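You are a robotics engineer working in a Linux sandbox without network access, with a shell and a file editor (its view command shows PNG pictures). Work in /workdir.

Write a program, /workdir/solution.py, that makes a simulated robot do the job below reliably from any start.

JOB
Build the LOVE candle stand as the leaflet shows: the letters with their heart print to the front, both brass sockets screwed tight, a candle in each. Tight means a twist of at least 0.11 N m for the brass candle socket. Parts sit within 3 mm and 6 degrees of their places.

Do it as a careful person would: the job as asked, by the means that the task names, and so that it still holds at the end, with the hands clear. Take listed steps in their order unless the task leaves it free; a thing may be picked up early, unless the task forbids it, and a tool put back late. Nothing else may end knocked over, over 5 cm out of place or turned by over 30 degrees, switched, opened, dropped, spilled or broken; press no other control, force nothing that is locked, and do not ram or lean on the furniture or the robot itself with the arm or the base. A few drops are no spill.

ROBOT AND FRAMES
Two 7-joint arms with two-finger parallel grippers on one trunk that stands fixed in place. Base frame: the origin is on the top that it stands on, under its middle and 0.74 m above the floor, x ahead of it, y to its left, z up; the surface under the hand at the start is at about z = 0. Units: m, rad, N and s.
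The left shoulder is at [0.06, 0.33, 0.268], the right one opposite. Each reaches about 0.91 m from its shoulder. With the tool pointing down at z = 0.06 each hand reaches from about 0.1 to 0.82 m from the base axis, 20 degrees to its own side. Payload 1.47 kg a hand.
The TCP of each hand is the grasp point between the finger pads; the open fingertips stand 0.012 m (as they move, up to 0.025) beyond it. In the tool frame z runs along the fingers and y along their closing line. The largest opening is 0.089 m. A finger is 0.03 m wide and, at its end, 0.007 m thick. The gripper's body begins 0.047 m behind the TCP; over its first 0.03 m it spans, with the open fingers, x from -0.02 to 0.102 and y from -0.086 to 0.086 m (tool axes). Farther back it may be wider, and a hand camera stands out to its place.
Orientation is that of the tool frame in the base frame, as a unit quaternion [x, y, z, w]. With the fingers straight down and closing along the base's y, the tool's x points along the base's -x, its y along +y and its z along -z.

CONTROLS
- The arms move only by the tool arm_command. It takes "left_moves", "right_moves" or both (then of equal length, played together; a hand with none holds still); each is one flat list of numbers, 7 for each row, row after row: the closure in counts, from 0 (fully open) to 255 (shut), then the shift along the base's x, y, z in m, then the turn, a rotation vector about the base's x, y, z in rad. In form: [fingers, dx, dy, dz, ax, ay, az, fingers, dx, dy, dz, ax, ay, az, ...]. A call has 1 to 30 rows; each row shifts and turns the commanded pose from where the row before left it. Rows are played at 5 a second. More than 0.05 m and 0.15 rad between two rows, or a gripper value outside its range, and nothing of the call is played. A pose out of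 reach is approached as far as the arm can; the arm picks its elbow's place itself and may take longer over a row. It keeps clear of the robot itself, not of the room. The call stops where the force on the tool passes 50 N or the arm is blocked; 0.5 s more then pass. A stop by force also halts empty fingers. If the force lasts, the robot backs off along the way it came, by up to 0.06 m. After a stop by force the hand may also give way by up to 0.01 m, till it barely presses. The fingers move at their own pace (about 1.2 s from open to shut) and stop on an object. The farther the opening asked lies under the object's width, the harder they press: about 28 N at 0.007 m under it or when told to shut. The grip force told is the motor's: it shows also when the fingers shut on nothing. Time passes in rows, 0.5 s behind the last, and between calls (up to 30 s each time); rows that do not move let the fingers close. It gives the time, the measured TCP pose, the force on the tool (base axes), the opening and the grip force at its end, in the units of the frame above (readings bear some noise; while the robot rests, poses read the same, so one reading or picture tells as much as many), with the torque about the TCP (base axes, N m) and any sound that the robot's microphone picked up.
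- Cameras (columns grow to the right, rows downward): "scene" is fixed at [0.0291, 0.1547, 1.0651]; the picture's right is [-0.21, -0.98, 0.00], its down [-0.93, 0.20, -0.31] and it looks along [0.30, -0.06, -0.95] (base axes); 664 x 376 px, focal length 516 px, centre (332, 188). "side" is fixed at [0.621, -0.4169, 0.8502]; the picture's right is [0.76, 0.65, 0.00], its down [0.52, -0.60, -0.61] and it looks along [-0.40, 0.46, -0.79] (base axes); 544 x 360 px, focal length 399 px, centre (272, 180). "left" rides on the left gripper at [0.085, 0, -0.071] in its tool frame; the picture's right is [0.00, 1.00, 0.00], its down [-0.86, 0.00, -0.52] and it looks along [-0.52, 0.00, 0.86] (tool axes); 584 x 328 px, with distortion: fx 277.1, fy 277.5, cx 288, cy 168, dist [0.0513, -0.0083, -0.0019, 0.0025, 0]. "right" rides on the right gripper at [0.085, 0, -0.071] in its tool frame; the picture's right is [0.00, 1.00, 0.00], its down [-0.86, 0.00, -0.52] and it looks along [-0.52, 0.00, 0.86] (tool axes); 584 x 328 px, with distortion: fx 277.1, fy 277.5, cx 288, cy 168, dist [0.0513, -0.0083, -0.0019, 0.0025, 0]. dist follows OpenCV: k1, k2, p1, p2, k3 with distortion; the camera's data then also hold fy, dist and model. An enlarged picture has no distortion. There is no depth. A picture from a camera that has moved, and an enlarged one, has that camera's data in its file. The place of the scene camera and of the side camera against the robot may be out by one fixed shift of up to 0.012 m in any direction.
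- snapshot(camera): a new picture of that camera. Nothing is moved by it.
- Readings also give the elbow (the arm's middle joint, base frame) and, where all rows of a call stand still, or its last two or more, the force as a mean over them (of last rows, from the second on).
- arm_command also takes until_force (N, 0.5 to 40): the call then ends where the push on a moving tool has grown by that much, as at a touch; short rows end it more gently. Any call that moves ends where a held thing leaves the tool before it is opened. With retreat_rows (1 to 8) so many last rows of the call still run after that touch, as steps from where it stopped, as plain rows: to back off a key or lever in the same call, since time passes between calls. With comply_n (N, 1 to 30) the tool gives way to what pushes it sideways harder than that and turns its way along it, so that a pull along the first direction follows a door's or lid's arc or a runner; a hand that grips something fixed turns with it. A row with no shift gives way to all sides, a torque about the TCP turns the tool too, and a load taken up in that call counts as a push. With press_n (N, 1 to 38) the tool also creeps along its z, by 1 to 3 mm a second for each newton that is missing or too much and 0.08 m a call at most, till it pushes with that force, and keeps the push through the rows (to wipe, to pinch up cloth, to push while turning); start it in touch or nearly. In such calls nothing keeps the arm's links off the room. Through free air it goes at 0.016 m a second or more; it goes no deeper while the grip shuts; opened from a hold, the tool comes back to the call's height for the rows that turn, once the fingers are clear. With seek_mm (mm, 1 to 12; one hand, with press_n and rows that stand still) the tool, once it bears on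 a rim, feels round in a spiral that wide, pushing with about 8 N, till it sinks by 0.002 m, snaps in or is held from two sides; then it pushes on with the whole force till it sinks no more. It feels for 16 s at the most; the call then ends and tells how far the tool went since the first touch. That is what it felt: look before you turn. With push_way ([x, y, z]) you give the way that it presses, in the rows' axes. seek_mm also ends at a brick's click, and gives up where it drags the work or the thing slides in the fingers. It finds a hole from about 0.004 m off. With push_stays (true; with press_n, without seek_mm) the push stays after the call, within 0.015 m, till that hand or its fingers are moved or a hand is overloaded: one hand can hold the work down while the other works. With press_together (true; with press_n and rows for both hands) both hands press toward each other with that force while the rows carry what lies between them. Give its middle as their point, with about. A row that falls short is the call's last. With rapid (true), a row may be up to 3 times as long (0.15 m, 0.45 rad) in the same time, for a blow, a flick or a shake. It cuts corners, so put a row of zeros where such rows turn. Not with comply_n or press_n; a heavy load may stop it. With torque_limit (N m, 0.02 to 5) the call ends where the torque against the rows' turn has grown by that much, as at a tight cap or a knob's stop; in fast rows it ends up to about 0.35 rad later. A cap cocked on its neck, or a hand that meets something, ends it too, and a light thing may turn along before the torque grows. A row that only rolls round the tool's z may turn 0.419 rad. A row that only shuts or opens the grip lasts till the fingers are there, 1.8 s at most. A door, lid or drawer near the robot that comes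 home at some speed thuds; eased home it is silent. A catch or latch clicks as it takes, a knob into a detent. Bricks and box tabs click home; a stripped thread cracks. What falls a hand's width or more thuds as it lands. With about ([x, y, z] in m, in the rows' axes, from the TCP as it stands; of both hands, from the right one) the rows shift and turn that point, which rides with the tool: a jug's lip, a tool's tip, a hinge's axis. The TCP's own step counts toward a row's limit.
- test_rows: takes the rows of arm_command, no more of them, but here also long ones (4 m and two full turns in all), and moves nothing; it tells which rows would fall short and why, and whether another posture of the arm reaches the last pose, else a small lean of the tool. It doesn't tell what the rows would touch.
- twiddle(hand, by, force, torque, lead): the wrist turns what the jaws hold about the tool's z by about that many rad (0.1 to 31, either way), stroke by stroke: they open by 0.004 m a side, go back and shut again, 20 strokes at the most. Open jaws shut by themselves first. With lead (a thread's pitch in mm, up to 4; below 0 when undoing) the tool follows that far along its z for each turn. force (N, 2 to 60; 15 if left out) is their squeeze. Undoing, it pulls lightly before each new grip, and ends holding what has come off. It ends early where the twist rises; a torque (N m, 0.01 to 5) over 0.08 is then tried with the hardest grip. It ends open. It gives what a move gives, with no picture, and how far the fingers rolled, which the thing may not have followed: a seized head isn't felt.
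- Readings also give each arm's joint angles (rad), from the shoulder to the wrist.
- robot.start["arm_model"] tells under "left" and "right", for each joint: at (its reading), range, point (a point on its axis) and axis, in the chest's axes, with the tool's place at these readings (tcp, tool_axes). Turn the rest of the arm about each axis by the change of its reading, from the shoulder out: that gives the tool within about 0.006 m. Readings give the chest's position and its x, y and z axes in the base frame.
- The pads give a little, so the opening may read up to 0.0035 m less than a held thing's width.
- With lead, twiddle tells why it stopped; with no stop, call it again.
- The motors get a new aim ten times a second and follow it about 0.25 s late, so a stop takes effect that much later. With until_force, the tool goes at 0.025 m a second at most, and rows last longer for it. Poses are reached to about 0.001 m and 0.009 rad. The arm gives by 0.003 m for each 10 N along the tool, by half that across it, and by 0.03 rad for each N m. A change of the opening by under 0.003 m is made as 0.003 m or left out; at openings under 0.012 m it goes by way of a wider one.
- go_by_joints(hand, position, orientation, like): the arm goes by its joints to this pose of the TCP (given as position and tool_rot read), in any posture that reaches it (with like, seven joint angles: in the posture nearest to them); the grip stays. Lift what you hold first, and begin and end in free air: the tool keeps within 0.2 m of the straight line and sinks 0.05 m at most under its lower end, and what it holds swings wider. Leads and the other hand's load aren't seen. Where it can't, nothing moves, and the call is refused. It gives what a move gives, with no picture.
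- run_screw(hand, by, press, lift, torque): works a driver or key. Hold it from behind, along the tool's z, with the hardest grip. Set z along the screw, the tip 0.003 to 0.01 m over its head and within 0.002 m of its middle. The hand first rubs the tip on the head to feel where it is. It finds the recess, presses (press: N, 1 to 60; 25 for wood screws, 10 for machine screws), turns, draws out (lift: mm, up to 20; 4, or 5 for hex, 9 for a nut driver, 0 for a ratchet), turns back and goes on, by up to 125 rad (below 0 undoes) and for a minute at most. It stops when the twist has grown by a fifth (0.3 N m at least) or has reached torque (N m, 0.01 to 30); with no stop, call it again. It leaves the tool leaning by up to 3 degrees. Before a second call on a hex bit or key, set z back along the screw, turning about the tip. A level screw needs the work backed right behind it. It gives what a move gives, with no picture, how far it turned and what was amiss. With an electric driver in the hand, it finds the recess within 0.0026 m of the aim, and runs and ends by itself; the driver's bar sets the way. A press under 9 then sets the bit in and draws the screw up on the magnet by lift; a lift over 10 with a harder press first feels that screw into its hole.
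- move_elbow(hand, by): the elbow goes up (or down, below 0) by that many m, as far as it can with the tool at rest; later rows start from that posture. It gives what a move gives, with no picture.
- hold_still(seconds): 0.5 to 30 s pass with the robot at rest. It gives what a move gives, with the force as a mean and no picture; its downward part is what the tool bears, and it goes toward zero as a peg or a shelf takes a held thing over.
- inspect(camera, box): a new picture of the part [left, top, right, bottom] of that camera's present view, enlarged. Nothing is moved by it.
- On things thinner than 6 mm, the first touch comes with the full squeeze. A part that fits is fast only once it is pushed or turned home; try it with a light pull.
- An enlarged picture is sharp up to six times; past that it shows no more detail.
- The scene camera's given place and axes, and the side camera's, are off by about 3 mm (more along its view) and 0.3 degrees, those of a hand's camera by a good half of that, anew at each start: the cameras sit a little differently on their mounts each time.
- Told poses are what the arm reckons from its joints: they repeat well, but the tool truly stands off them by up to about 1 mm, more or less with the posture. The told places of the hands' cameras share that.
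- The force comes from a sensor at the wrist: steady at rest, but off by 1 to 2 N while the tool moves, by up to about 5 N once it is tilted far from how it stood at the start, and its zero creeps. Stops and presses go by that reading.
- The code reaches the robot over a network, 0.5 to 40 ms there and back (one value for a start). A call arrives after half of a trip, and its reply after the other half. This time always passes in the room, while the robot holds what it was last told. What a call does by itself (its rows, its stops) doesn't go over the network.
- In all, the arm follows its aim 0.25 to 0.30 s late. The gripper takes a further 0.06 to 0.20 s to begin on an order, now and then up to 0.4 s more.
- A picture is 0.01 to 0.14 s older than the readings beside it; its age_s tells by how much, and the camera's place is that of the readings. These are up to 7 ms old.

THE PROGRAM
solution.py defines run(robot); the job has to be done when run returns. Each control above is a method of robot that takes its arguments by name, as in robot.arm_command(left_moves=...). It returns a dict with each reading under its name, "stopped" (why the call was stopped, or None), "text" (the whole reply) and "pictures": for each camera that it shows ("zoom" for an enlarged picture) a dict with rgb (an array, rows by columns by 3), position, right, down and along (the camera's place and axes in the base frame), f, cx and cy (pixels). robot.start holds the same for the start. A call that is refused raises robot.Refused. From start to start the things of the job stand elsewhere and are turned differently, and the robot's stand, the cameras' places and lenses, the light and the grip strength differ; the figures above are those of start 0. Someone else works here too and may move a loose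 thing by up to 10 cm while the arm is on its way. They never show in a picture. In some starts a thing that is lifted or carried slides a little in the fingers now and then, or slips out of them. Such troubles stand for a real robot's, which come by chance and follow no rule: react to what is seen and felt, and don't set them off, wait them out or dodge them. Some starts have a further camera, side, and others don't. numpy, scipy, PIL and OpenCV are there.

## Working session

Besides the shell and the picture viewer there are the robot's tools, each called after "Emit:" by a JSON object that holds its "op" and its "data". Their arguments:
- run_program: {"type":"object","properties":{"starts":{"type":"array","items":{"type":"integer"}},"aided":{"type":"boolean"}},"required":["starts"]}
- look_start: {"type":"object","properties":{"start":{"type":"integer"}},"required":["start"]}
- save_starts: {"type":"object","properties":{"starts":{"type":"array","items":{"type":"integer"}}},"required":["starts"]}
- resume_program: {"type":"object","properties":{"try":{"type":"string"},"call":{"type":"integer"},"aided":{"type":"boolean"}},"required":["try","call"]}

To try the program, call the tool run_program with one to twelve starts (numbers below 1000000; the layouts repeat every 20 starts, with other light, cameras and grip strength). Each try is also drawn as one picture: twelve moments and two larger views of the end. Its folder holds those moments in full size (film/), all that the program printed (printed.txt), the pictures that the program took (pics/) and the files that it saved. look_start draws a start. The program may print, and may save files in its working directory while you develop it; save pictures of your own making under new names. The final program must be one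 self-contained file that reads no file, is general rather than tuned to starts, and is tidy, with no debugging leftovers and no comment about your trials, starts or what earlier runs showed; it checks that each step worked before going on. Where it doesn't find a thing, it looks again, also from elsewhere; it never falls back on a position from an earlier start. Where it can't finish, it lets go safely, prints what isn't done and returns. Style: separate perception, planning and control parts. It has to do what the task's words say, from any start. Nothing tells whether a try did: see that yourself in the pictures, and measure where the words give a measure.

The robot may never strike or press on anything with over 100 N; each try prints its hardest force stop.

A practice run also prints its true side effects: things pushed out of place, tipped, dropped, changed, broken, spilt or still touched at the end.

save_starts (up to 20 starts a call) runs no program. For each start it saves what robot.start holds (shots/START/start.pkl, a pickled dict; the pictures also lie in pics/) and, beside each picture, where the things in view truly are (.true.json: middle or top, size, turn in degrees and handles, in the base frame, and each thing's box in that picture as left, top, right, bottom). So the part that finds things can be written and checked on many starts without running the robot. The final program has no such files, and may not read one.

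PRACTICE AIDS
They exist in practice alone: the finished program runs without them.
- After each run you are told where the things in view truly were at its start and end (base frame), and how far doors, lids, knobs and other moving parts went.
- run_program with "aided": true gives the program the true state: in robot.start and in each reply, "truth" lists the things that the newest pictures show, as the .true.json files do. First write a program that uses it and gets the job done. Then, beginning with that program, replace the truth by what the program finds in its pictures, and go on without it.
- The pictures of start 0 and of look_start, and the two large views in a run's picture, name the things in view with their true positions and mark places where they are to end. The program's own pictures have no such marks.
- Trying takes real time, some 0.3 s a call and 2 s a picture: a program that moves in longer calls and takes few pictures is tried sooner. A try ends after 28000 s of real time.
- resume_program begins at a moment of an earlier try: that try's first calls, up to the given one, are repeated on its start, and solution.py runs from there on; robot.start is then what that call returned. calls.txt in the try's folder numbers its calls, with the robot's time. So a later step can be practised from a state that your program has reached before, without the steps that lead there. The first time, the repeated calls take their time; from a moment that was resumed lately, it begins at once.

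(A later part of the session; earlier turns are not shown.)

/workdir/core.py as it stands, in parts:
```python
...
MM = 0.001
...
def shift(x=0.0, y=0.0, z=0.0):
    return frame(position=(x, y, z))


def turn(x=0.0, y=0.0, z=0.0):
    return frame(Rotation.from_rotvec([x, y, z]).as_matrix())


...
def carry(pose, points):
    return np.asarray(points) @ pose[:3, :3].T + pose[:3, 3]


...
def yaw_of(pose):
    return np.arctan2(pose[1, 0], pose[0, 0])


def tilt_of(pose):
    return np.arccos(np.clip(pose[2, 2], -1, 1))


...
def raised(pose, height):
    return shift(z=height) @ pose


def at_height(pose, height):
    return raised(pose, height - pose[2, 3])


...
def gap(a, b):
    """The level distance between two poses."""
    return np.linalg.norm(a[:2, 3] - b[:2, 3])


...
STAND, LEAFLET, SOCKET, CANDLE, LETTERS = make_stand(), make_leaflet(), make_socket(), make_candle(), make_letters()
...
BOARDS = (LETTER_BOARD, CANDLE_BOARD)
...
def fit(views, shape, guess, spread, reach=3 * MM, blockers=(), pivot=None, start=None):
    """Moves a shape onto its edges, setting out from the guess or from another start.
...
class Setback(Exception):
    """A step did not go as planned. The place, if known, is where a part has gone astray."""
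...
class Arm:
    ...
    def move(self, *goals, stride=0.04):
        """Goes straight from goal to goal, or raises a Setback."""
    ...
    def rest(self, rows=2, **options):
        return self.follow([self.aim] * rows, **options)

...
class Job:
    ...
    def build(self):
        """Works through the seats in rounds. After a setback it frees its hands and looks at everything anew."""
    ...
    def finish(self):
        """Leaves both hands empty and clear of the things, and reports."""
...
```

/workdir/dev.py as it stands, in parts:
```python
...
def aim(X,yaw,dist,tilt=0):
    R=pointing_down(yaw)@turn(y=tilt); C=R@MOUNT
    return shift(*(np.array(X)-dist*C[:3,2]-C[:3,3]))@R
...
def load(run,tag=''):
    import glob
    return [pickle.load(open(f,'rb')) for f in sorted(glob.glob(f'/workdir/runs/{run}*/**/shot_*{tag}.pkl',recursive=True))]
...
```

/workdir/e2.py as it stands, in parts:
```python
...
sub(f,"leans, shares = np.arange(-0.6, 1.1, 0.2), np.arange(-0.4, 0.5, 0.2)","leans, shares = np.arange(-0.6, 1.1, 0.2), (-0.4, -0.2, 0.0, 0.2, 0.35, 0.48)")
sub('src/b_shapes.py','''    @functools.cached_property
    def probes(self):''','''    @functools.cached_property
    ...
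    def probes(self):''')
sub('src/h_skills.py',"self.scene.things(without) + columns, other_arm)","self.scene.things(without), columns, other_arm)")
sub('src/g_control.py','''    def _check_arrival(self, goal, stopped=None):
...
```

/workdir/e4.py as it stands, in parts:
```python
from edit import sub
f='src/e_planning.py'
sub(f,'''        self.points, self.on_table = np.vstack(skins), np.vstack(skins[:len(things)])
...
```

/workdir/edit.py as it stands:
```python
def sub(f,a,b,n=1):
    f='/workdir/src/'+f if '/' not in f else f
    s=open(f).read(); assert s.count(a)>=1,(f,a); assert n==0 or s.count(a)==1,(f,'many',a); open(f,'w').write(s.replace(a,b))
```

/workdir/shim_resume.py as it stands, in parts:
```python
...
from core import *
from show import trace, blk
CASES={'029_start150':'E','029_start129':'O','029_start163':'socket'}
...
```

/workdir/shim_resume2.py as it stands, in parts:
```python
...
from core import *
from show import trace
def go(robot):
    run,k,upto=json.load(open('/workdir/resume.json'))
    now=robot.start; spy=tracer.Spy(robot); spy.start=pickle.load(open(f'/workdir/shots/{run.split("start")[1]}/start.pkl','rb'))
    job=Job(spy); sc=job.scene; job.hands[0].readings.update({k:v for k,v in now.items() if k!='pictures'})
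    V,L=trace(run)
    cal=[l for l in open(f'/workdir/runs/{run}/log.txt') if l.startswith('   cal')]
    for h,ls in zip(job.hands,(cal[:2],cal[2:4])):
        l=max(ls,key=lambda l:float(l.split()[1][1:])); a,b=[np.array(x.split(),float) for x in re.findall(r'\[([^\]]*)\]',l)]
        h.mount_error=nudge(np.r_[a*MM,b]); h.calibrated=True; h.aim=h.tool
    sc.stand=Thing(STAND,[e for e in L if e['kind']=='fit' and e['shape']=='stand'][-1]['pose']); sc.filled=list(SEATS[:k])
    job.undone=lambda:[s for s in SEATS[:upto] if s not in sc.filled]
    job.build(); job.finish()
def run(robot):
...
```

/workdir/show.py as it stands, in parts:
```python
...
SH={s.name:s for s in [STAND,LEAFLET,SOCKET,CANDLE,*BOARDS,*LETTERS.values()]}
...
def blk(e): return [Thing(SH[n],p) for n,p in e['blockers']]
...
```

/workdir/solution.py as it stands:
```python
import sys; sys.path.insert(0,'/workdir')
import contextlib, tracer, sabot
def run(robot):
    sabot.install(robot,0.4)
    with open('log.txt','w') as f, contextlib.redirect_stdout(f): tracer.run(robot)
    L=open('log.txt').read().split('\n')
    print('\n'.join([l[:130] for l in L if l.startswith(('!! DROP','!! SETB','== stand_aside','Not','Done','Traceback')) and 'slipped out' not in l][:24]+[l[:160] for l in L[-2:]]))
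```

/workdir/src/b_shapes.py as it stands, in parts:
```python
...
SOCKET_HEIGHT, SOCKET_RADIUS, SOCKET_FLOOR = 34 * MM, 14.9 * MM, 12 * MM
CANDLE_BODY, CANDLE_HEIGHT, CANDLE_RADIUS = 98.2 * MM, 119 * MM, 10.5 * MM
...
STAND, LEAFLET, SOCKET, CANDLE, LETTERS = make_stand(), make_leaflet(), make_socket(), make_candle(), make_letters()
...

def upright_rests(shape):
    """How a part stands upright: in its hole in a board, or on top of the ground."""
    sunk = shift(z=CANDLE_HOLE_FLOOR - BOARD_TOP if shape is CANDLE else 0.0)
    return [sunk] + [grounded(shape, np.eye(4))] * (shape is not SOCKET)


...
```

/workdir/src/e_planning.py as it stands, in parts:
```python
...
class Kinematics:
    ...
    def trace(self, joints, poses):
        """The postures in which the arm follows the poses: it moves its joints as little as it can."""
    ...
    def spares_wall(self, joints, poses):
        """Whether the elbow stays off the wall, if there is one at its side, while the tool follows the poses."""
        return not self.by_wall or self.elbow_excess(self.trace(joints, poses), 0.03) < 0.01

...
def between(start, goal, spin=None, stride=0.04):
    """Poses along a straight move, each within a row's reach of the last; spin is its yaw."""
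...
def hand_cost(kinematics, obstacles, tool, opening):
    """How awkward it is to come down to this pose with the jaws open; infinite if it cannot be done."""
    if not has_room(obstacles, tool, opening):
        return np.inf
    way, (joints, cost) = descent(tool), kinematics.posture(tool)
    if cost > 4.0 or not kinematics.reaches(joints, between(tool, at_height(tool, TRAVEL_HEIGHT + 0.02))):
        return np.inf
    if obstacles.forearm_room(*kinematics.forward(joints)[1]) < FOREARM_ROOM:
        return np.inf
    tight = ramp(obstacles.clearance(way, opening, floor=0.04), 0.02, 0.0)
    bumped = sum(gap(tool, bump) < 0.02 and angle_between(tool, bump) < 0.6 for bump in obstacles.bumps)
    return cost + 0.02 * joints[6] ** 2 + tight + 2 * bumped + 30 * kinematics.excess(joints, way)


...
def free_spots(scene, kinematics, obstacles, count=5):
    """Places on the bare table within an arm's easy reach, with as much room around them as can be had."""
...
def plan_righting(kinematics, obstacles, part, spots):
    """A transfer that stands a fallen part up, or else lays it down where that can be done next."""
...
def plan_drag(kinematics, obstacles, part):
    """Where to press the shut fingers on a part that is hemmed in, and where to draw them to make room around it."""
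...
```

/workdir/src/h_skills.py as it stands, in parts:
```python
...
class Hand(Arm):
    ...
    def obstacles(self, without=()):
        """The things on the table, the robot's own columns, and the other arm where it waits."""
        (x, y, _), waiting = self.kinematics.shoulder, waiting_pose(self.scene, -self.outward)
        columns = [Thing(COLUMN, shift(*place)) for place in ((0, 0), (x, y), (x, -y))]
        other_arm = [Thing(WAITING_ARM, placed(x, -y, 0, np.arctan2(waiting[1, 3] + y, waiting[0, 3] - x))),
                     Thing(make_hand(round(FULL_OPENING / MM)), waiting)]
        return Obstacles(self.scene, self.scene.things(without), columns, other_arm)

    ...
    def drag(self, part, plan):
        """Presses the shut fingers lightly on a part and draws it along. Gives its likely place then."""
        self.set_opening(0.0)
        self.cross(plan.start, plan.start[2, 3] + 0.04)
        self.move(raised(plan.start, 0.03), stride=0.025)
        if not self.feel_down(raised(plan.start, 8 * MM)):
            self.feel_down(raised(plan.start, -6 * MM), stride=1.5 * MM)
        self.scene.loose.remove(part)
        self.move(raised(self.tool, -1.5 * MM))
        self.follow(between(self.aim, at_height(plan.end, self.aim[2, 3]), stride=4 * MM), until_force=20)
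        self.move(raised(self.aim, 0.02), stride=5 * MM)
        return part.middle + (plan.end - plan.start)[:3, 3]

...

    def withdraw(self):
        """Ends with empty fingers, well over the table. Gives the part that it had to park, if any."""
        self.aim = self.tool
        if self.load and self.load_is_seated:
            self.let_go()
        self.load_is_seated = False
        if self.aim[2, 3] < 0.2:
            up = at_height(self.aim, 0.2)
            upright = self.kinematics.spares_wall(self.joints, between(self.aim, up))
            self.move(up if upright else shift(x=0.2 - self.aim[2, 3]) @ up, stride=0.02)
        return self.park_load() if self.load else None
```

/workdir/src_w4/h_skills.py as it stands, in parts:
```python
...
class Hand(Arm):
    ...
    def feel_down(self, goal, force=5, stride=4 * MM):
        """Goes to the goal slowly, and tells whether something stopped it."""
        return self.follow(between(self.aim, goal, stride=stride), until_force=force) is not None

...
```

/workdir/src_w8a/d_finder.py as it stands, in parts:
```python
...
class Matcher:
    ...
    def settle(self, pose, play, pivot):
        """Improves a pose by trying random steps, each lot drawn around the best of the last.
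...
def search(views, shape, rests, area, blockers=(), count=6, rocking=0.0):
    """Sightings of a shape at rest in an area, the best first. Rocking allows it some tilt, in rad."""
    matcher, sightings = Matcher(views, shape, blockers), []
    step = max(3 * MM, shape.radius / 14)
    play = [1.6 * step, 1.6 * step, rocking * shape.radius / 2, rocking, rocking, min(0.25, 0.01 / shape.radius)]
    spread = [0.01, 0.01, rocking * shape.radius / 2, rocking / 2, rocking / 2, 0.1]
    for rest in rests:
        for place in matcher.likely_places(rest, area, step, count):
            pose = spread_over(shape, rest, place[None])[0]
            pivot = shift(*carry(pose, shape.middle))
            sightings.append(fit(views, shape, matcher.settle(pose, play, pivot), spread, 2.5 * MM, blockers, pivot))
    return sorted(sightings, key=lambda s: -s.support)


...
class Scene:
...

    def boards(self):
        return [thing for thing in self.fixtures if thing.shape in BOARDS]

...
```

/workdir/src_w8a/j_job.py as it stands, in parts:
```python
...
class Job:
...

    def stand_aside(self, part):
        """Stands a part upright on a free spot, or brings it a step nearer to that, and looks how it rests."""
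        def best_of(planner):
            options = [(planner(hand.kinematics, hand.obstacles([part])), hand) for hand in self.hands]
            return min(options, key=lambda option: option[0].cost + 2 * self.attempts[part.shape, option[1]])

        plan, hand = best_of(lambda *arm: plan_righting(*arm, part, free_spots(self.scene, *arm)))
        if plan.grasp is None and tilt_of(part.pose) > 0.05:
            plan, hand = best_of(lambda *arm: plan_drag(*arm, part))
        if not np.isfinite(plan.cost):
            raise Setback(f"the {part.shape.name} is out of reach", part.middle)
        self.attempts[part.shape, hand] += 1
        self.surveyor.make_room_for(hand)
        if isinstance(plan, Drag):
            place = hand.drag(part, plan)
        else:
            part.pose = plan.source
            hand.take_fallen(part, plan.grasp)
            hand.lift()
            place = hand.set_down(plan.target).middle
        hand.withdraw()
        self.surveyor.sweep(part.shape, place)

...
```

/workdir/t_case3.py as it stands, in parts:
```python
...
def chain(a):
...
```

View /workdir/runs/040_start302/film.png

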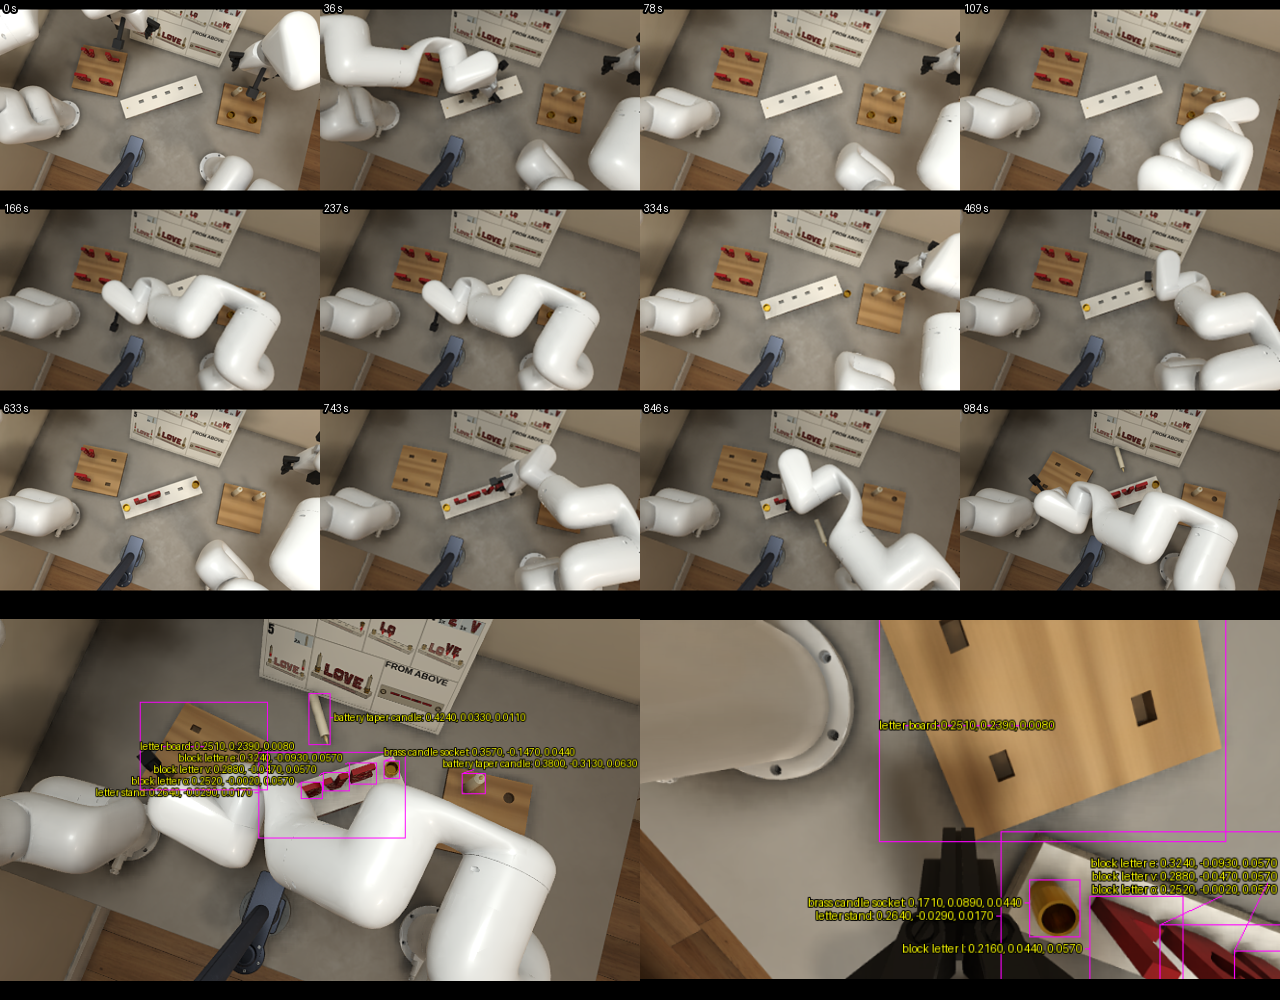

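```bash
cd /workdir; cat show.py; python show.py 040_start302 182 183 184 185
```

```text
import sys,glob
from dev import *
SH={s.name:s for s in [STAND,LEAFLET,SOCKET,CANDLE,*BOARDS,*LETTERS.values()]}
def trace(run):
    vs,L=pickle.load(open(glob.glob(f'/workdir/runs/{run}*/trace.pkl')[0],'rb'))
    class VV:
        def __len__(s): return len(vs)
        def __getitem__(s,i):
            d=vs[i]; t=d['told']
            v=View(dict(rgb=cv2.imdecode(d['jpg'],1),right=t[:3,0],down=t[:3,1],along=t[:3,2],position=t[:3,3],f=d['focal'][0],fy=d['focal'][1],cx=d['centre'][0]+.5,cy=d['centre'][1]+.5,dist=d['dist']),np.eye(4),[Thing(make_hand(o,False),p) for o,p in d['hand']]); v.pose=d['pose']; return v
    return VV(),L
def blk(e): return [Thing(SH[n],p) for n,p in e['blockers']]
def pic(V,e,k=-1,pose=None):
    v=V[e['views'][k]]; v.blockers+=blk(e); pose=e['pose'] if pose is None else pose
    return draw(v,[(SH[e['shape']],pose)] if pose is not None else [])
if __name__=='__main__':
    ims=[]
    for a in sys.argv[1:]:
        if 'start' in a: V,L=trace(a); continue
        if a[0]=='v': im=draw(V[int(a[1:])],[]); cv2.putText(im,a,(4,16),0,.55,(255,0,0),2); ims.append(im); continue
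        e=L[int(a)]
        for k in (range(len(e['views'])) if e['kind']=='search' else [-1]):
            im=pic(V,e,k); cv2.putText(im,f"{a} {e['shape']}",(4,16),0,.55,(255,0,0),2); ims.append(im)
    grid(ims,3 if len(ims)>4 else 2,'tmp/a.png')
```

View /workdir/tmp/a.png

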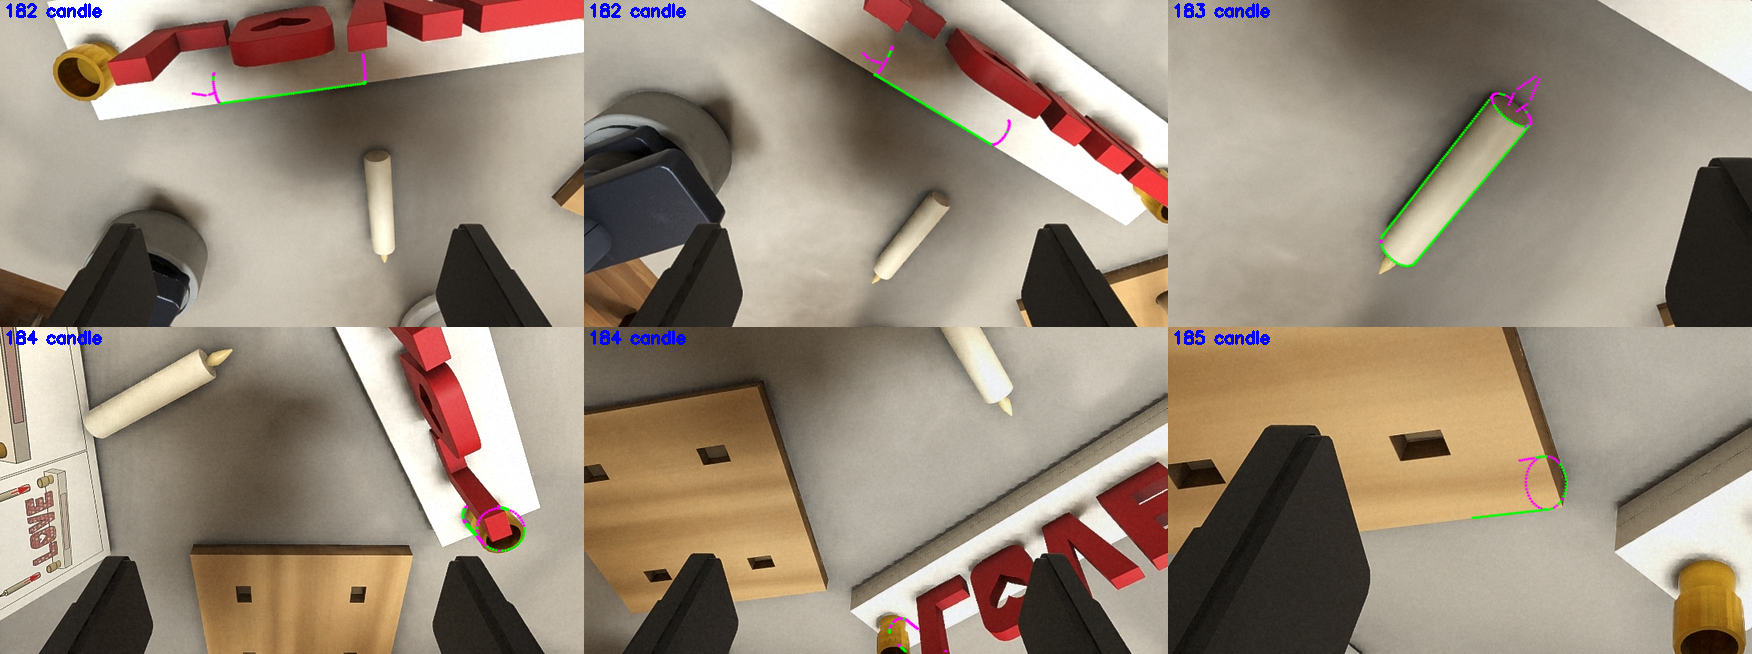

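```bash
cd /workdir; f=runs/040_start311/log.txt; awk '/DROP socket by the E/{p=1} p' $f | grep -v "steady_twist\|fit#.*\(stand\| [LOVE] \)\|search#.*\(board\|leaflet\|stand\| [LOVE] \)\|posture off\|go_by\|withdraw\|== exam" | cut -c1-200 | head -42; python show.py 040_start311 $(grep "fit#.*socket.* t[5-9][0-9]\.\|fit#.*socket.* t1[0-9][0-9]\." $f | head -2 | sed 's/.*fit#\([0-9]*\).*/\1/')
```

```text
!! DROP socket by the E 7/35 [ 0.394 -0.345  0.181]
    | heard: thud
!! SETBACK in carry_to the socket has slipped out of the fingers
Setback: the socket has slipped out of the fingers.
   fit#80 socket s0.90 (237.5 70.4 26.9 y-58.4 t0.2) d [-0.2 -0.2 -0.1] [ 0.2 -0.1 -0. ]
   fit#81 socket s0.91 (238.0 70.4 28.0 y-58.4 t0.2) d [ 0.1  0.2 -1. ] [-0.2  0.1 -0. ]
   fit#82 socket s0.45 (237.5 70.3 31.2 y-58.4 t0.4) d [-0.1 -0.3  0. ] [-0.  -0.4  0. ]
   fit#83 socket s0.06 (394.9 -185.1 26.9 y-58.4 t0.3) d [-0.1  0.1 -0.1] [-0.  -0.3  0. ]
   fit#84 socket s0.04 (395.2 -185.4 29.1 y-58.4 t0.6) d [0.3 0.2 0.1] [-0.4  0.4 -0. ]
   fit#85 socket s0.08 (394.6 -185.5 31.5 y-58.4 t0.5) d [ 0.1 -0.4  0.3] [0.5 0.1 0. ]
== review_seats t446 
   search#86 socket 0s s0.38(439.7 -326.8 15.0 y-25.3 t0.0) s0.37(439.7 -326.7 15.0 y-23.3 t0.0) s0.37(439.7 -326.8 15.0 y-25.5 t0.0)
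   search#87 candle 1s s0.88(447.0 -389.0 3.0 y2.7 t0.0) s0.86(420.6 -302.7 3.0 y1.4 t0.0) s0.65(447.0 -389.0 15.0 y3.8 t0.0)
   search#88 socket 0s s0.38(442.8 -333.0 15.0 y46.3 t0.0) s0.37(442.8 -333.0 15.0 y41.2 t0.0) s0.36(442.4 -325.4 15.0 y-49.3 t0.0)
   search#89 socket 1s s0.35(442.0 -325.3 15.0 y-34.5 t0.0) s0.34(442.9 -332.8 15.0 y52.9 t0.0) s0.33(442.9 -333.0 15.0 y56.9 t0.0)
   search#90 socket 1s s0.29(439.6 -327.0 15.0 y-48.2 t0.0) s0.29(444.2 -336.7 15.0 y9.6 t0.0) s0.28(444.7 -336.6 15.0 y11.8 t0.0)
   search#96 socket 1s s0.78(415.9 -338.8 29.5 y115.4 t90.5) s0.60(441.2 -334.9 37.1 y-17.8 t141.4) s0.55(420.1 -335.3 40.1 y121.3 t142.1)
   fit#97 socket s0.80 (415.9 -338.7 30.0 y115.5 t89.9) d [0.  0.1 0.7] [ 0.3 -0.5  0. ]
== sweep t499 socket
== survey t499 
 feel_down t543 l tool(425.3 -317.1 56.1 h116) w53.9 ey0.15 j4 1.63  True
!! SETBACK in take_fallen the hand met something beside the socket
Setback: the hand met something beside the socket.
   fit#103 socket s0.90 (237.6 70.4 26.9 y-58.4 t0.4) d [-0.1 -0.1 -0.1] [ 0.4 -0.   0. ]
   fit#104 socket s0.89 (238.0 70.2 28.0 y-58.4 t0.1) d [ 0.2  0.3 -1. ] [-0.   0.1  0. ]
   fit#105 socket s0.46 (237.4 70.2 31.4 y-58.4 t0.3) d [-0.1 -0.3  0.2] [-0.2 -0.2 -0. ]
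   fit#106 socket s0.04 (394.7 -185.2 26.9 y-58.4 t0.3) d [-0.2  0.1 -0.1] [-0.2 -0.2  0. ]
   fit#107 socket s0.04 (394.7 -185.3 29.0 y-58.4 t0.1) d [-0.  0. -0.] [-0.1 -0.  -0. ]
   fit#108 socket s0.09 (394.4 -185.6 31.5 y-58.4 t0.5) d [ 0.1 -0.3  0.3] [0.4 0.3 0. ]
== review_seats t574 
   search#109 socket 0s s0.41(439.8 -326.5 15.0 y-24.7 t0.0) s0.40(443.1 -333.5 15.0 y33.2 t0.0) s0.40(443.0 -333.6 15.0 y21.5 t0.0)
   search#110 candle 2s s0.88(420.8 -302.7 3.0 y2.9 t0.0) s0.84(447.0 -388.8 3.0 y4.4 t0.0) s0.63(447.1 -388.8 15.0 y11.5 t0.0)
   fit#111 socket s0.39 (440.0 -326.6 15.0 y-24.7 t0.0) d [ 0.2 -0.1  0. ] [0. 0. 0.]
   search#112 socket 1s s0.39(443.0 -332.8 15.0 y21.6 t0.0) s0.39(443.0 -332.8 15.0 y21.7 t0.0) s0.35(442.4 -325.7 15.0 y-48.7 t0.0)
   search#113 socket 1s s0.33(442.8 -333.5 15.0 y-20.4 t0.0) s0.32(445.1 -336.0 15.0 y31.2 t0.0) s0.32(445.1 -336.0 15.0 y45.7 t0.0)
   search#114 socket 1s s0.33(444.6 -336.1 15.0 y14.9 t0.0) s0.33(441.2 -325.5 15.0 y-53.9 t0.0) s0.32(444.8 -336.1 15.0 y15.0 t0.0)
   search#120 socket 2s s0.78(416.0 -339.0 29.2 y116.1 t89.6) s0.60(446.6 -324.5 27.5 y-63.1 t91.7) s0.48(420.0 -337.4 2.3 y27.8 t34.7)
   fit#121 socket s0.80 (416.0 -338.6 30.0 y115.6 t89.9) d [0.  0.2 0.7] [-0.1  0.2 -0.4]
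== sweep t624 socket
== survey t624 
 feel_down t668 r tool(425.4 -317.5 57.7 h115) w53.9 ey-0.29 j4 2.57  True
!! SETBACK in take_fallen the hand met something beside the socket
```

View /workdir/tmp/a.png

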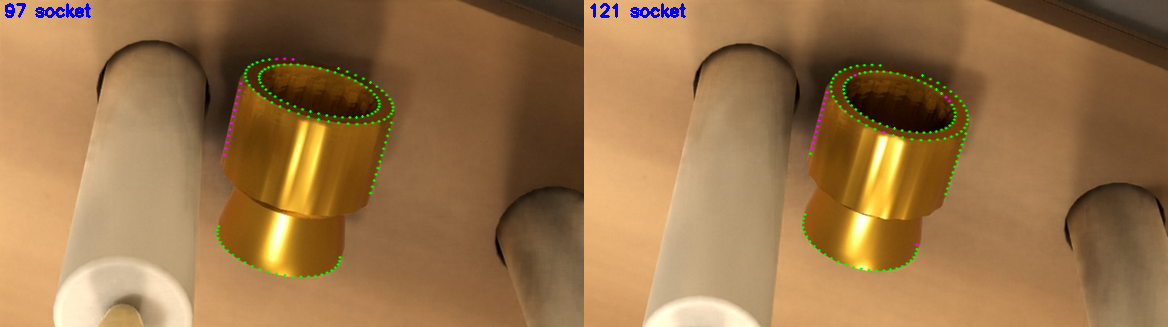

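```bash
cd /workdir; cat > e5.py <<'E'
from edit import sub
f='src/d_finder.py'
sub(f,'''            sightings.append(fit(views, shape, matcher.settle(pose, play, pivot), spread, 2.5 * MM, blockers, pivot))
    return sorted(sightings, key=lambda s: -s.support)
''','''            seen = fit(views, shape, matcher.settle(pose, play, pivot), spread, 2.5 * MM, blockers, pivot)
            sightings.append(seen)
            if shape.walls and tilt_of(seen.pose) > 1.0:
                sightings.append(fit(views, shape, end_for_end(*seen), spread, 2.5 * MM, blockers, pivot))
    return sorted((seen for seen in sightings if seen.bottom > -5 * MM), key=lambda s: -s.support)
''')
sub(f,'''    def boards(self):''','''    def beside(self, part):
        """The other loose parts that are within a finger's width of this one."""
        skin = KDTree(carry(part.pose, part.shape.skin))
        return [other for other in self.loose
                if other is not part and skin.query(carry(other.pose, other.shape.skin))[0].min() < 0.03]

    def bumped_at(self, part):
        return any(gap(bump, shift(*part.middle)) < part.shape.radius + 0.01 for bump in self.bumps)

    def boards(self):''')
sub('src/b_shapes.py','''def upright_rests(shape):''','''def end_for_end(shape, pose):
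    """The pose of a round part with its body in the same place, but pointing the other way."""
    return pose @ shift(z=CANDLE_BODY if shape is CANDLE else SOCKET_HEIGHT) @ turn(x=np.pi)


def upright_rests(shape):''')
f='src/h_skills.py'
sub(f,'''        if not self.feel_down(raised(plan.start, 8 * MM)):
            self.feel_down(raised(plan.start, -6 * MM), stride=1.5 * MM)
''','''        if not (self.feel_down(raised(plan.start, 8 * MM))
                or self.feel_down(raised(plan.start, -6 * MM), stride=1.5 * MM)):
            raise Setback(f"the fingers do not feel the {part.shape.name}", part.middle)
''')
sub(f,'''            up = at_height(self.aim, 0.2)
            upright = self.kinematics.spares_wall(self.joints, between(self.aim, up))
            self.move(up if upright else shift(x=0.2 - self.aim[2, 3]) @ up, stride=0.02)
        return''','''            self.rise(0.2)
        return''')
sub(f,'''    def withdraw(self):''','''    def rise(self, height):
        """Goes straight up, or, where the arm cannot, slantwise away from the robot."""
        try:
            self.move(at_height(self.aim, height), stride=0.02)
        except Setback:
            self.move(shift(x=max(0.08, height - self.aim[2, 3])) @ at_height(self.aim, height), stride=0.02)

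    def withdraw(self):''')
sub('src/e_planning.py',"tight + 2 * bumped","tight + 5 * bumped")
f='src/j_job.py'
sub(f,'''    def stand_aside(self, part):
        """Stands a part upright on a free spot, or brings it a step nearer to that, and looks how it rests."""
        def best_of(planner):
            options = [(planner(hand.kinematics, hand.obstacles([part])), hand) for hand in self.hands]
            return min(options, key=lambda option: option[0].cost + 2 * self.attempts[part.shape, option[1]])

        plan, hand = best_of(lambda *arm: plan_righting(*arm, part, free_spots(self.scene, *arm)))
        if plan.grasp is None and tilt_of(part.pose) > 0.05:
            plan, hand = best_of(lambda *arm: plan_drag(*arm, part))
        if not np.isfinite(plan.cost):
            raise Setback(f"the {part.shape.name} is out of reach", part.middle)
        self.attempts''','''    def plan_aside(self, part):
        """The next step toward standing a part on a free spot: a plan, the hand for it, and the part that it moves.

        Where the part is hard to get at, that is a neighbour, if one can be taken; else the part may be dragged.
        """
        def best_of(planner, moved):
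            options = [(planner(hand.kinematics, hand.obstacles([moved]), moved), hand, moved) for hand in self.hands]
            return min(options, key=lambda option: option[0].cost + 2 * self.attempts[moved.shape, option[1]])

        def righting(kinematics, obstacles, moved):
            return plan_righting(kinematics, obstacles, moved, free_spots(self.scene, kinematics, obstacles))

        own = best_of(righting, part)
        hard = own[0].grasp is None or self.scene.bumped_at(part)
        options = itertools.chain((best_of(righting, other) for other in self.scene.beside(part) * hard), [own],
                                  (best_of(plan_drag, fallen) for fallen in [part] if tilt_of(part.pose) > 0.05))
        for option in options:
            if np.isfinite(option[0].cost):
                return option
        raise Setback(f"the {part.shape.name} is out of reach", part.middle)

    def stand_aside(self, part):
        """Stands a part upright on a free spot, or comes a step nearer to that, and looks how things then rest."""
        plan, hand, part = self.plan_aside(part)
        self.attempts''')
E
python e5.py; sh build.sh; cat > t_s.py <<'E'
from show import *
np.set_printoptions(precision=1,suppress=True)
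V,L=trace('040_start302')
for i in (175,177,178,180,182,184):
    e=L[i]; r=search([V[k] for k in e['views']],SH[e['shape']],e['rests'],e['area'],blk(e),**e['kw'])
    print(i,[(round(s.support,2),s.pose[:3,3]*1e3,round(np.degrees(yaw_of(s.pose))),round(np.degrees(tilt_of(s.pose)))) for s in r[:3]])
E
python t_s.py; awk 'length>120{print FILENAME": "FNR}' src/*.py; grep -n " 41[0-9]\.\| 40[5-9]\." runs/040_start311/calls.txt | head; grep -n "withdraw" runs/040_start311/log.txt | head -12 | cut -c1-80;  grep -n " 7[78][0-9]\." runs/040_start302/calls.txt | head
```

```text
175 [(np.float64(0.78), array([263.2, -79.2,  24.1]), -142, 90), (np.float64(0.77), array([202.6,  -2.1,  24. ]), -142, 90), (np.float64(0.48), array([281.8, -52. ,  22.2]), -1, 21)]
177 [(np.float64(0.45), array([232.5,   8.8,  23.6]), 15, 22), (np.float64(0.42), array([291.6, -52.9,   0.9]), -23, 14), (np.float64(0.41), array([242. ,  -2.9,  18.9]), -9, 19)]
178 [(np.float64(0.5), array([275.1, -53.5,  15.4]), 39, 25), (np.float64(0.47), array([284.8, -45.1,  33.2]), -5, 26), (np.float64(0.39), array([ 343.4, -170.1,   10.3]), -43, 29)]
180 [(np.float64(0.44), array([232.2, -88.8,  12.5]), -51, 91), (np.float64(0.44), array([ 154.7, -152.5,   11.8]), -50, 91), (np.float64(0.37), array([323.2, -98.6,  33.1]), 1, 34)]
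182 [(np.float64(0.75), array([ 195.7, -119.9,    9.8]), 129, 89), (np.float64(0.65), array([251.9, -62.7,  29.1]), -141, 91), (np.float64(0.63), array([ 119.6, -181.7,   12.1]), 129, 91)]
184 [(np.float64(0.53), array([184.1,  82.2,  43.6]), 10, 36), (np.float64(0.37), array([185.4,  69.7,  36.1]), 7, 29), (np.float64(0.25), array([315.3,  29.1,  15.5]), -4, 30)]
257:257 405.8 s arm_command
258:258 405.8 s inspect
259:259 407.2 s arm_command
260:260 407.3 s inspect
261:261 409.1 s arm_command
262:262 411.9 s arm_command
263:263 412.8 s arm_command
264:264 414.0 s arm_command
265:265 415.4 s arm_command
266:266 416.4 s arm_command
1: withdraw t0 l tool(390.3 34.7 324.0 h0) w88.9 ey0.31 j4 1.90  
2: withdraw t0 r tool(376.1 -269.6 356.7 h0) w88.9 ey-0.51 j4 2.13  
52: withdraw t98 l tool(420.4 340.5 300.2 h180) w88.9 ey0.35 j4 2.23  
53: withdraw t100 r tool(355.9 -416.9 200.7 h59) w49.9 ey-0.32 j4 2.62  
101: withdraw t189 l tool(420.4 340.9 300.2 h180) w88.9 ey0.34 j4 2.23  
102: withdraw t191 r tool(235.7 68.7 200.5 h-9) w0.0 ey-0.30 j4 2.22  
189: withdraw t415 l tool(419.5 341.9 300.0 h-180) w45.5 ey0.34 j4 2.23  
190: withdraw t416 r tool(394.0 -345.7 199.7 h131) w0.0 ey-0.33 j4 2.55  
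244: withdraw t545 l tool(424.2 -316.7 200.6 h116) w53.9 ey0.17 j4 1.64  
245: withdraw t545 r tool(419.9 -457.7 300.2 h-180) w88.9 ey-0.31 j4 2.17  
299: withdraw t668 l tool(420.4 342.3 299.8 h-180) w88.9 ey0.35 j4 2.23  
300: withdraw t670 r tool(424.7 -318.3 200.3 h115) w53.9 ey-0.32 j4 2.60  
526:526 770.2 s arm_command
527:527 770.2 s inspect
528:528 772.0 s arm_command
529:529 776.5 s arm_command
530:530 777.5 s arm_command
531:531 778.7 s arm_command
532:532 780.1 s arm_command
533:533 782.6 s arm_command
534:534 782.6 s snapshot
535:535 784.6 s arm_command
```

Emit:
{"op": "save_starts", "data": {"starts": [302,311]}}

```text
shots/302: start.pkl, pics/000_scene.true.json, pics/000_right.true.json, pics/000_left.true.json, pics/000_side.true.json
shots/311: start.pkl, pics/000_scene.true.json, pics/000_right.true.json, pics/000_left.true.json, pics/000_side.true.json
```

```bash
cd /workdir; python - <<'E'
from edit import sub
f='shim_resume2.py'
sub(f,"run,k,upto=json.load(open('/workdir/resume.json'))","run,k,upto,place=min(json.load(open('/workdir/resume.json')),key=lambda c:abs(c[4]-robot.start['time_s']))[:4]")
sub(f,"    job.build(); job.finish()","""    sv=job.surveyor.survey; job.surveyor.survey=lambda p:sv(np.array(place) if p is None else p)
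    sc.fixtures=[t for t in blk([e for e in L if e['kind']=='fit' and e['shape']=='stand'][-1]) if t.shape in BOARDS+(LEAFLET,)]
    job.build(); job.finish()""")
sub(f,"import trace","import trace, blk")
E
echo '[["040_start311",1,2,[0.394,-0.345,0.1],416],["040_start302",6,7,[0.246,-0.084,0.1],780]]' > resume.json; cp shim_resume2.py solution.py
```

```text
Traceback (most recent call last):
  File "<stdin>", line 3, in <module>
  File "/workdir/edit.py", line 3, in sub
    s=open(f).read(); assert s.count(a)>=1,(f,a); assert n==0 or s.count(a)==1,(f,'many',a); open(f,'w').write(s.replace(a,b))
      ~~~~^^^
FileNotFoundError: [Errno 2] No such file or directory: '/workdir/src/shim_resume2.py'
```

Emit:
{"op": "resume_program", "data": {"try": "040_start311", "call": 266, "aided": true}}

```text
start 311: the program ran to its end; ended at 416 s after 0 calls; force stops 0; side effects: none; picture: runs/042_start311/film.png
truly, at the start (base frame, m): letter stand middle [0.315, -0.059, 0.017], turned -58.0 degrees; block letter l middle [0.4, 0.194, 0.045], turned -88.0 degrees; block letter o middle [0.291, 0.189, 0.045], turned -88.0 degrees; block letter v middle [0.396, 0.294, 0.045], turned -88.0 degrees; block letter e middle [0.286, 0.289, 0.045], turned -88.0 degrees; battery taper candle middle [0.42, -0.303, 0.063], turned -73.0 degrees; battery taper candle middle [0.446, -0.389, 0.063], turned -73.0 degrees; brass candle socket middle [0.329, -0.33, 0.032], turned -73.0 degrees; brass candle socket middle [0.355, -0.416, 0.032], turned -73.0 degrees; leaflet middle [0.6, -0.014, 0.133], turned -86.0 degrees; candle board middle [0.385, -0.36, 0.008], turned -73.0 degrees; letter board middle [0.343, 0.241, 0.008], turned -88.0 degrees
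truly, at the end (base frame, m): letter stand middle [0.315, -0.058, 0.017], turned -58.0 degrees; block letter l middle [0.4, 0.194, 0.045], turned -88.0 degrees; block letter o middle [0.291, 0.189, 0.045], turned -88.0 degrees; block letter v middle [0.396, 0.294, 0.045], turned -88.0 degrees; block letter e middle [0.286, 0.289, 0.045], turned -88.0 degrees; battery taper candle middle [0.42, -0.303, 0.063], turned -73.0 degrees; battery taper candle middle [0.446, -0.389, 0.063], turned -73.0 degrees; brass candle socket middle [0.236, 0.07, 0.044], turned -50.0 degrees; brass candle socket middle [0.43, -0.332, 0.03], turned -64.0 degrees; candle board middle [0.385, -0.36, 0.008], turned -73.0 degrees; letter board middle [0.343, 0.241, 0.008], turned -88.0 degrees; leaflet middle [0.6, -0.014, 0.133], turned -86.0 degrees
Traceback (most recent call last):
ValueError: not enough values to unpack (expected 3, got 2)
```

Emit:
{"op": "resume_program", "data": {"try": "040_start302", "call": 532, "aided": true}}

```text
start 302: the program ran to its end; ended at 780 s after 0 calls; force stops 0; side effects: none; picture: runs/043_start302/film.png
truly, at the start (base frame, m): letter stand middle [0.266, -0.029, 0.017], turned -52.0 degrees; block letter l middle [0.353, 0.221, 0.045], turned -83.0 degrees; block letter o middle [0.244, 0.206, 0.045], turned -83.0 degrees; block letter v middle [0.34, 0.32, 0.045], turned -83.0 degrees; block letter e middle [0.231, 0.306, 0.045], turned -83.0 degrees; battery taper candle middle [0.38, -0.313, 0.063], turned -84.0 degrees; battery taper candle middle [0.389, -0.403, 0.063], turned -84.0 degrees; brass candle socket middle [0.285, -0.323, 0.032], turned -84.0 degrees; brass candle socket middle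 [0.294, -0.413, 0.032], turned -84.0 degrees; candle board middle [0.335, -0.363, 0.008], turned -84.0 degrees; leaflet middle [0.574, -0.013, 0.133], turned -90.0 degrees; letter board middle [0.292, 0.264, 0.008], turned -83.0 degrees
truly, at the end (base frame, m): letter stand middle [0.264, -0.029, 0.017], turned -52.0 degrees; block letter l middle [0.216, 0.044, 0.057], turned -52.0 degrees; block letter o middle [0.252, -0.002, 0.057], turned -51.0 degrees; block letter v middle [0.288, -0.047, 0.057], turned -52.0 degrees; block letter e middle [0.324, -0.093, 0.057], turned -52.0 degrees; battery taper candle middle [0.38, -0.313, 0.063], turned -84.0 degrees; battery taper candle middle [0.149, -0.16, 0.011], turned -52.0 degrees; brass candle socket middle [0.357, -0.147, 0.044], turned 77.0 degrees; brass candle socket middle [0.171, 0.089, 0.044], turned -118.0 degrees; letter board middle [0.29, 0.264, 0.008], turned -82.0 degrees; leaflet middle [0.574, -0.013, 0.133], turned -90.0 degrees; candle board middle [0.335, -0.363, 0.008], turned -84.0 degrees
Traceback (most recent call last):
ValueError: not enough values to unpack (expected 3, got 2)
```

```bash
cd /workdir; python - <<'E'
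from edit import sub
f='/workdir/shim_resume2.py'
sub(f,"run,k,upto=json.load(open('/workdir/resume.json'))","run,k,upto,place=min(json.load(open('/workdir/resume.json')),key=lambda c:abs(c[4]-robot.start['time_s']))[:4]")
sub(f,"    job.build(); job.finish()","""    sv=job.surveyor.survey; job.surveyor.survey=lambda p:sv(np.array(place) if p is None else p)
    sc.fixtures=[t for t in blk([e for e in L if e['kind']=='fit' and e['shape']=='stand'][-1]) if t.shape in BOARDS+(LEAFLET,)]
    job.build(); job.finish()""")
sub(f,"import trace\n","import trace, blk\n")
E
cat edit.py; head -12 shim_resume2.py; cp shim_resume2.py solution.py
```

```text
def sub(f,a,b,n=1):
    f='/workdir/src/'+f if '/' not in f else f
    s=open(f).read(); assert s.count(a)>=1,(f,a); assert n==0 or s.count(a)==1,(f,'many',a); open(f,'w').write(s.replace(a,b))
import sys; sys.path.insert(0,'/workdir')
import contextlib, tracer, pickle, core, numpy as np, traceback, re, json
from core import *
from show import trace, blk
def go(robot):
    run,k,upto,place=min(json.load(open('/workdir/resume.json')),key=lambda c:abs(c[4]-robot.start['time_s']))[:4]
    now=robot.start; spy=tracer.Spy(robot); spy.start=pickle.load(open(f'/workdir/shots/{run.split("start")[1]}/start.pkl','rb'))
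    job=Job(spy); sc=job.scene; job.hands[0].readings.update({k:v for k,v in now.items() if k!='pictures'})
    V,L=trace(run)
    cal=[l for l in open(f'/workdir/runs/{run}/log.txt') if l.startswith('   cal')]
    for h,ls in zip(job.hands,(cal[:2],cal[2:4])):
        l=max(ls,key=lambda l:float(l.split()[1][1:])); a,b=[np.array(x.split(),float) for x in re.findall(r'\[([^\]]*)\]',l)]
```

Emit:
{"op": "resume_program", "data": {"try": "040_start311", "call": 266, "aided": true}}

```text
start 311: the program ran to its end; ended at 999 s after 318 calls; force stops 0; side effects: none; picture: runs/044_start311/film.png
truly, at the start (base frame, m): letter stand middle [0.315, -0.059, 0.017], turned -58.0 degrees; block letter l middle [0.4, 0.194, 0.045], turned -88.0 degrees; block letter o middle [0.291, 0.189, 0.045], turned -88.0 degrees; block letter v middle [0.396, 0.294, 0.045], turned -88.0 degrees; block letter e middle [0.286, 0.289, 0.045], turned -88.0 degrees; battery taper candle middle [0.42, -0.303, 0.063], turned -73.0 degrees; battery taper candle middle [0.446, -0.389, 0.063], turned -73.0 degrees; brass candle socket middle [0.329, -0.33, 0.032], turned -73.0 degrees; brass candle socket middle [0.355, -0.416, 0.032], turned -73.0 degrees; leaflet middle [0.6, -0.014, 0.133], turned -86.0 degrees; candle board middle [0.385, -0.36, 0.008], turned -73.0 degrees; letter board middle [0.343, 0.241, 0.008], turned -88.0 degrees
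truly, at the end (base frame, m): letter stand middle [0.316, -0.057, 0.017], turned -58.0 degrees; block letter l middle [0.4, 0.194, 0.045], turned -88.0 degrees; block letter o middle [0.291, 0.189, 0.045], turned -88.0 degrees; block letter v middle [0.396, 0.294, 0.045], turned -88.0 degrees; block letter e middle [0.286, 0.289, 0.045], turned -88.0 degrees; battery taper candle middle [0.4, 0.039, 0.06], turned -30.0 degrees; battery taper candle middle [0.446, -0.389, 0.063], turned -73.0 degrees; brass candle socket middle [0.238, 0.071, 0.044], turned -50.0 degrees; brass candle socket middle [0.394, -0.185, 0.044], turned -39.0 degrees; candle board middle [0.385, -0.36, 0.008], turned -73.0 degrees; letter board middle [0.343, 0.241, 0.008], turned -88.0 degrees
!! SETBACK in take_fallen the hand met something beside the socket
== stand_aside t684 
== stand_aside t770 
== stand_aside t826 
Done.
 go_by_joints t999 r tool(419.8 -455.6 300.0 h180) w88.9 ey-0.31 j4 2.17  True
Done.
```

Emit:
{"op": "resume_program", "data": {"try": "040_start302", "call": 532, "aided": true}}

```text
start 302: the program ran to its end; ended at 1424 s after 347 calls; force stops 0; side effects: none; picture: runs/045_start302/film.png
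truly, at the start (base frame, m): letter stand middle [0.266, -0.029, 0.017], turned -52.0 degrees; block letter l middle [0.353, 0.221, 0.045], turned -83.0 degrees; block letter o middle [0.244, 0.206, 0.045], turned -83.0 degrees; block letter v middle [0.34, 0.32, 0.045], turned -83.0 degrees; block letter e middle [0.231, 0.306, 0.045], turned -83.0 degrees; battery taper candle middle [0.38, -0.313, 0.063], turned -84.0 degrees; battery taper candle middle [0.389, -0.403, 0.063], turned -84.0 degrees; brass candle socket middle [0.285, -0.323, 0.032], turned -84.0 degrees; brass candle socket middle [0.294, -0.413, 0.032], turned -84.0 degrees; candle board middle [0.335, -0.363, 0.008], turned -84.0 degrees; leaflet middle [0.574, -0.013, 0.133], turned -90.0 degrees; letter board middle [0.292, 0.264, 0.008], turned -83.0 degrees
truly, at the end (base frame, m): letter stand middle [0.264, -0.029, 0.017], turned -52.0 degrees; block letter l middle [0.216, 0.044, 0.057], turned -52.0 degrees; block letter o middle [0.252, -0.002, 0.057], turned -51.0 degrees; block letter v middle [0.288, -0.047, 0.057], turned -52.0 degrees; block letter e middle [0.324, -0.093, 0.057], turned -52.0 degrees; battery taper candle middle [0.171, 0.088, 0.099], turned 46.0 degrees; battery taper candle middle [0.221, -0.143, 0.06], turned -91.0 degrees; brass candle socket middle [0.357, -0.147, 0.044], turned 77.0 degrees; brass candle socket middle [0.171, 0.089, 0.044], turned -118.0 degrees; candle board middle [0.335, -0.363, 0.008], turned -84.0 degrees; letter board middle [0.29, 0.264, 0.008], turned -82.0 degrees
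!! SETBACK in take_fallen the fingers missed the candle
!! SETBACK in take_fallen the fingers missed the candle
!! SETBACK in take_fallen the fingers missed the candle
== stand_aside t1311 
== stand_aside t1367 
Done.
 go_by_joints t1424 r tool(419.5 -430.3 299.7 h180) w88.9 ey-0.31 j4 2.19  True
Done.
```

```bash
cd /workdir; f=runs/045_start302/log.txt; grep "fit#.*candle s0.[5-9]\|feel_down\|SETB\|take_fallen\|== sw\|stand_aside\|    |" $f | cut -c1-170 | head -30; python show.py 045_start302 $(grep "fit#.*candle s0.[5-9].* t[5-9][0-9]\." $f | head -4 | sed 's/.*fit#\([0-9]*\).*/\1/')
```

```text
   fit#24 candle s0.52 (317.5 -87.5 35.0 y-6.0 t30.3) d [0.1 0.8 2.7] [ 0.2  0.3 -0.2]
== sweep t855 candle
 feel_down t890 l tool(314.3 -35.6 133.1 h94) w40.8 ey0.28 j4 2.27  False
!! SETBACK in take_fallen the fingers missed the candle
   fit#47 candle s0.51 (290.6 -39.8 50.3 y-12.5 t32.8) d [0.5 0.5 1.5] [-0.  -0.1  0. ]
== sweep t954 candle
 feel_down t985 r tool(326.8 -15.4 130.8 h-146) w40.8 ey-0.33 j4 2.58  False
!! SETBACK in take_fallen the fingers missed the candle
   fit#76 candle s0.61 (171.2 86.9 29.6 y1.2 t47.0) d [-0.3  0.1 -0.1] [-0.1  0.4  0.1]
== sweep t1104 candle
 feel_down t1144 l tool(245.3 84.7 108.2 h178) w41.1 ey0.35 j4 2.77  False
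!! SETBACK in take_fallen the fingers missed the candle
   fit#100 candle s0.51 (254.1 -8.0 78.8 y-146.4 t124.7) d [ 0.1 -0.3  0.1] [0.4 0.2 0.1]
   fit#104 candle s0.78 (194.3 -125.0 9.3 y127.0 t88.7) d [-0.1  0.2  0.1] [-0.1  0.2 -0.2]
== sweep t1244 candle
 feel_down t1270 r tool(131.0 -172.9 29.9 h37) w40.8 ey-0.28 j4 2.92  False
 take_fallen t1272 r tool(131.0 -173.0 29.9 h37) w20.8 ey-0.28 j4 2.92 load(194.3 -125.0 9.3 y127.0 t88.7) 
 feel_down t1287 r tool(497.1 -343.4 53.3 h82) w20.8 ey-0.34 j4 2.26 load(508.2 -264.2 34.5 y172.3 t90.0) False
 feel_down t1291 r tool(496.9 -343.5 30.0 h82) w20.8 ey-0.35 j4 2.25 load(508.0 -264.3 11.3 y172.3 t90.1) True
   fit#106 candle s0.84 (509.3 -263.1 9.5 y-8.1 t89.6) d [ 0.1  0.1 -0.4] [ 0.5 -0.1  0.1]
== sweep t1311 candle
== stand_aside t1311 
 feel_down t1334 r tool(497.1 -351.0 29.7 h-98) w41.6 ey-0.36 j4 2.27  False
 take_fallen t1335 r tool(497.2 -351.2 29.8 h-98) w20.8 ey-0.36 j4 2.26 load(509.3 -263.1 9.5 y-8.1 t89.6) 
 feel_down t1351 r tool(229.3 -160.1 99.7 h119) w20.8 ey-0.30 j4 2.85 load(220.1 -142.8 10.6 y-134.9 t0.1) False
 feel_down t1353 r tool(229.2 -160.0 89.2 h119) w20.8 ey-0.31 j4 2.85 load(220.0 -142.7 0.1 y-134.8 t0.1) True
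   fit#108 candle s0.83 (219.5 -144.3 0.9 y-12.1 t0.2) d [-0.  -0.   0.2] [-0.  0. -0.]
== sweep t1367 candle
== stand_aside t1367 
   fit#109 candle s0.88 (378.0 -313.6 3.0 y178.6 t0.0) d [-0.1 -0.   0. ] [0. 0. 0.]
```

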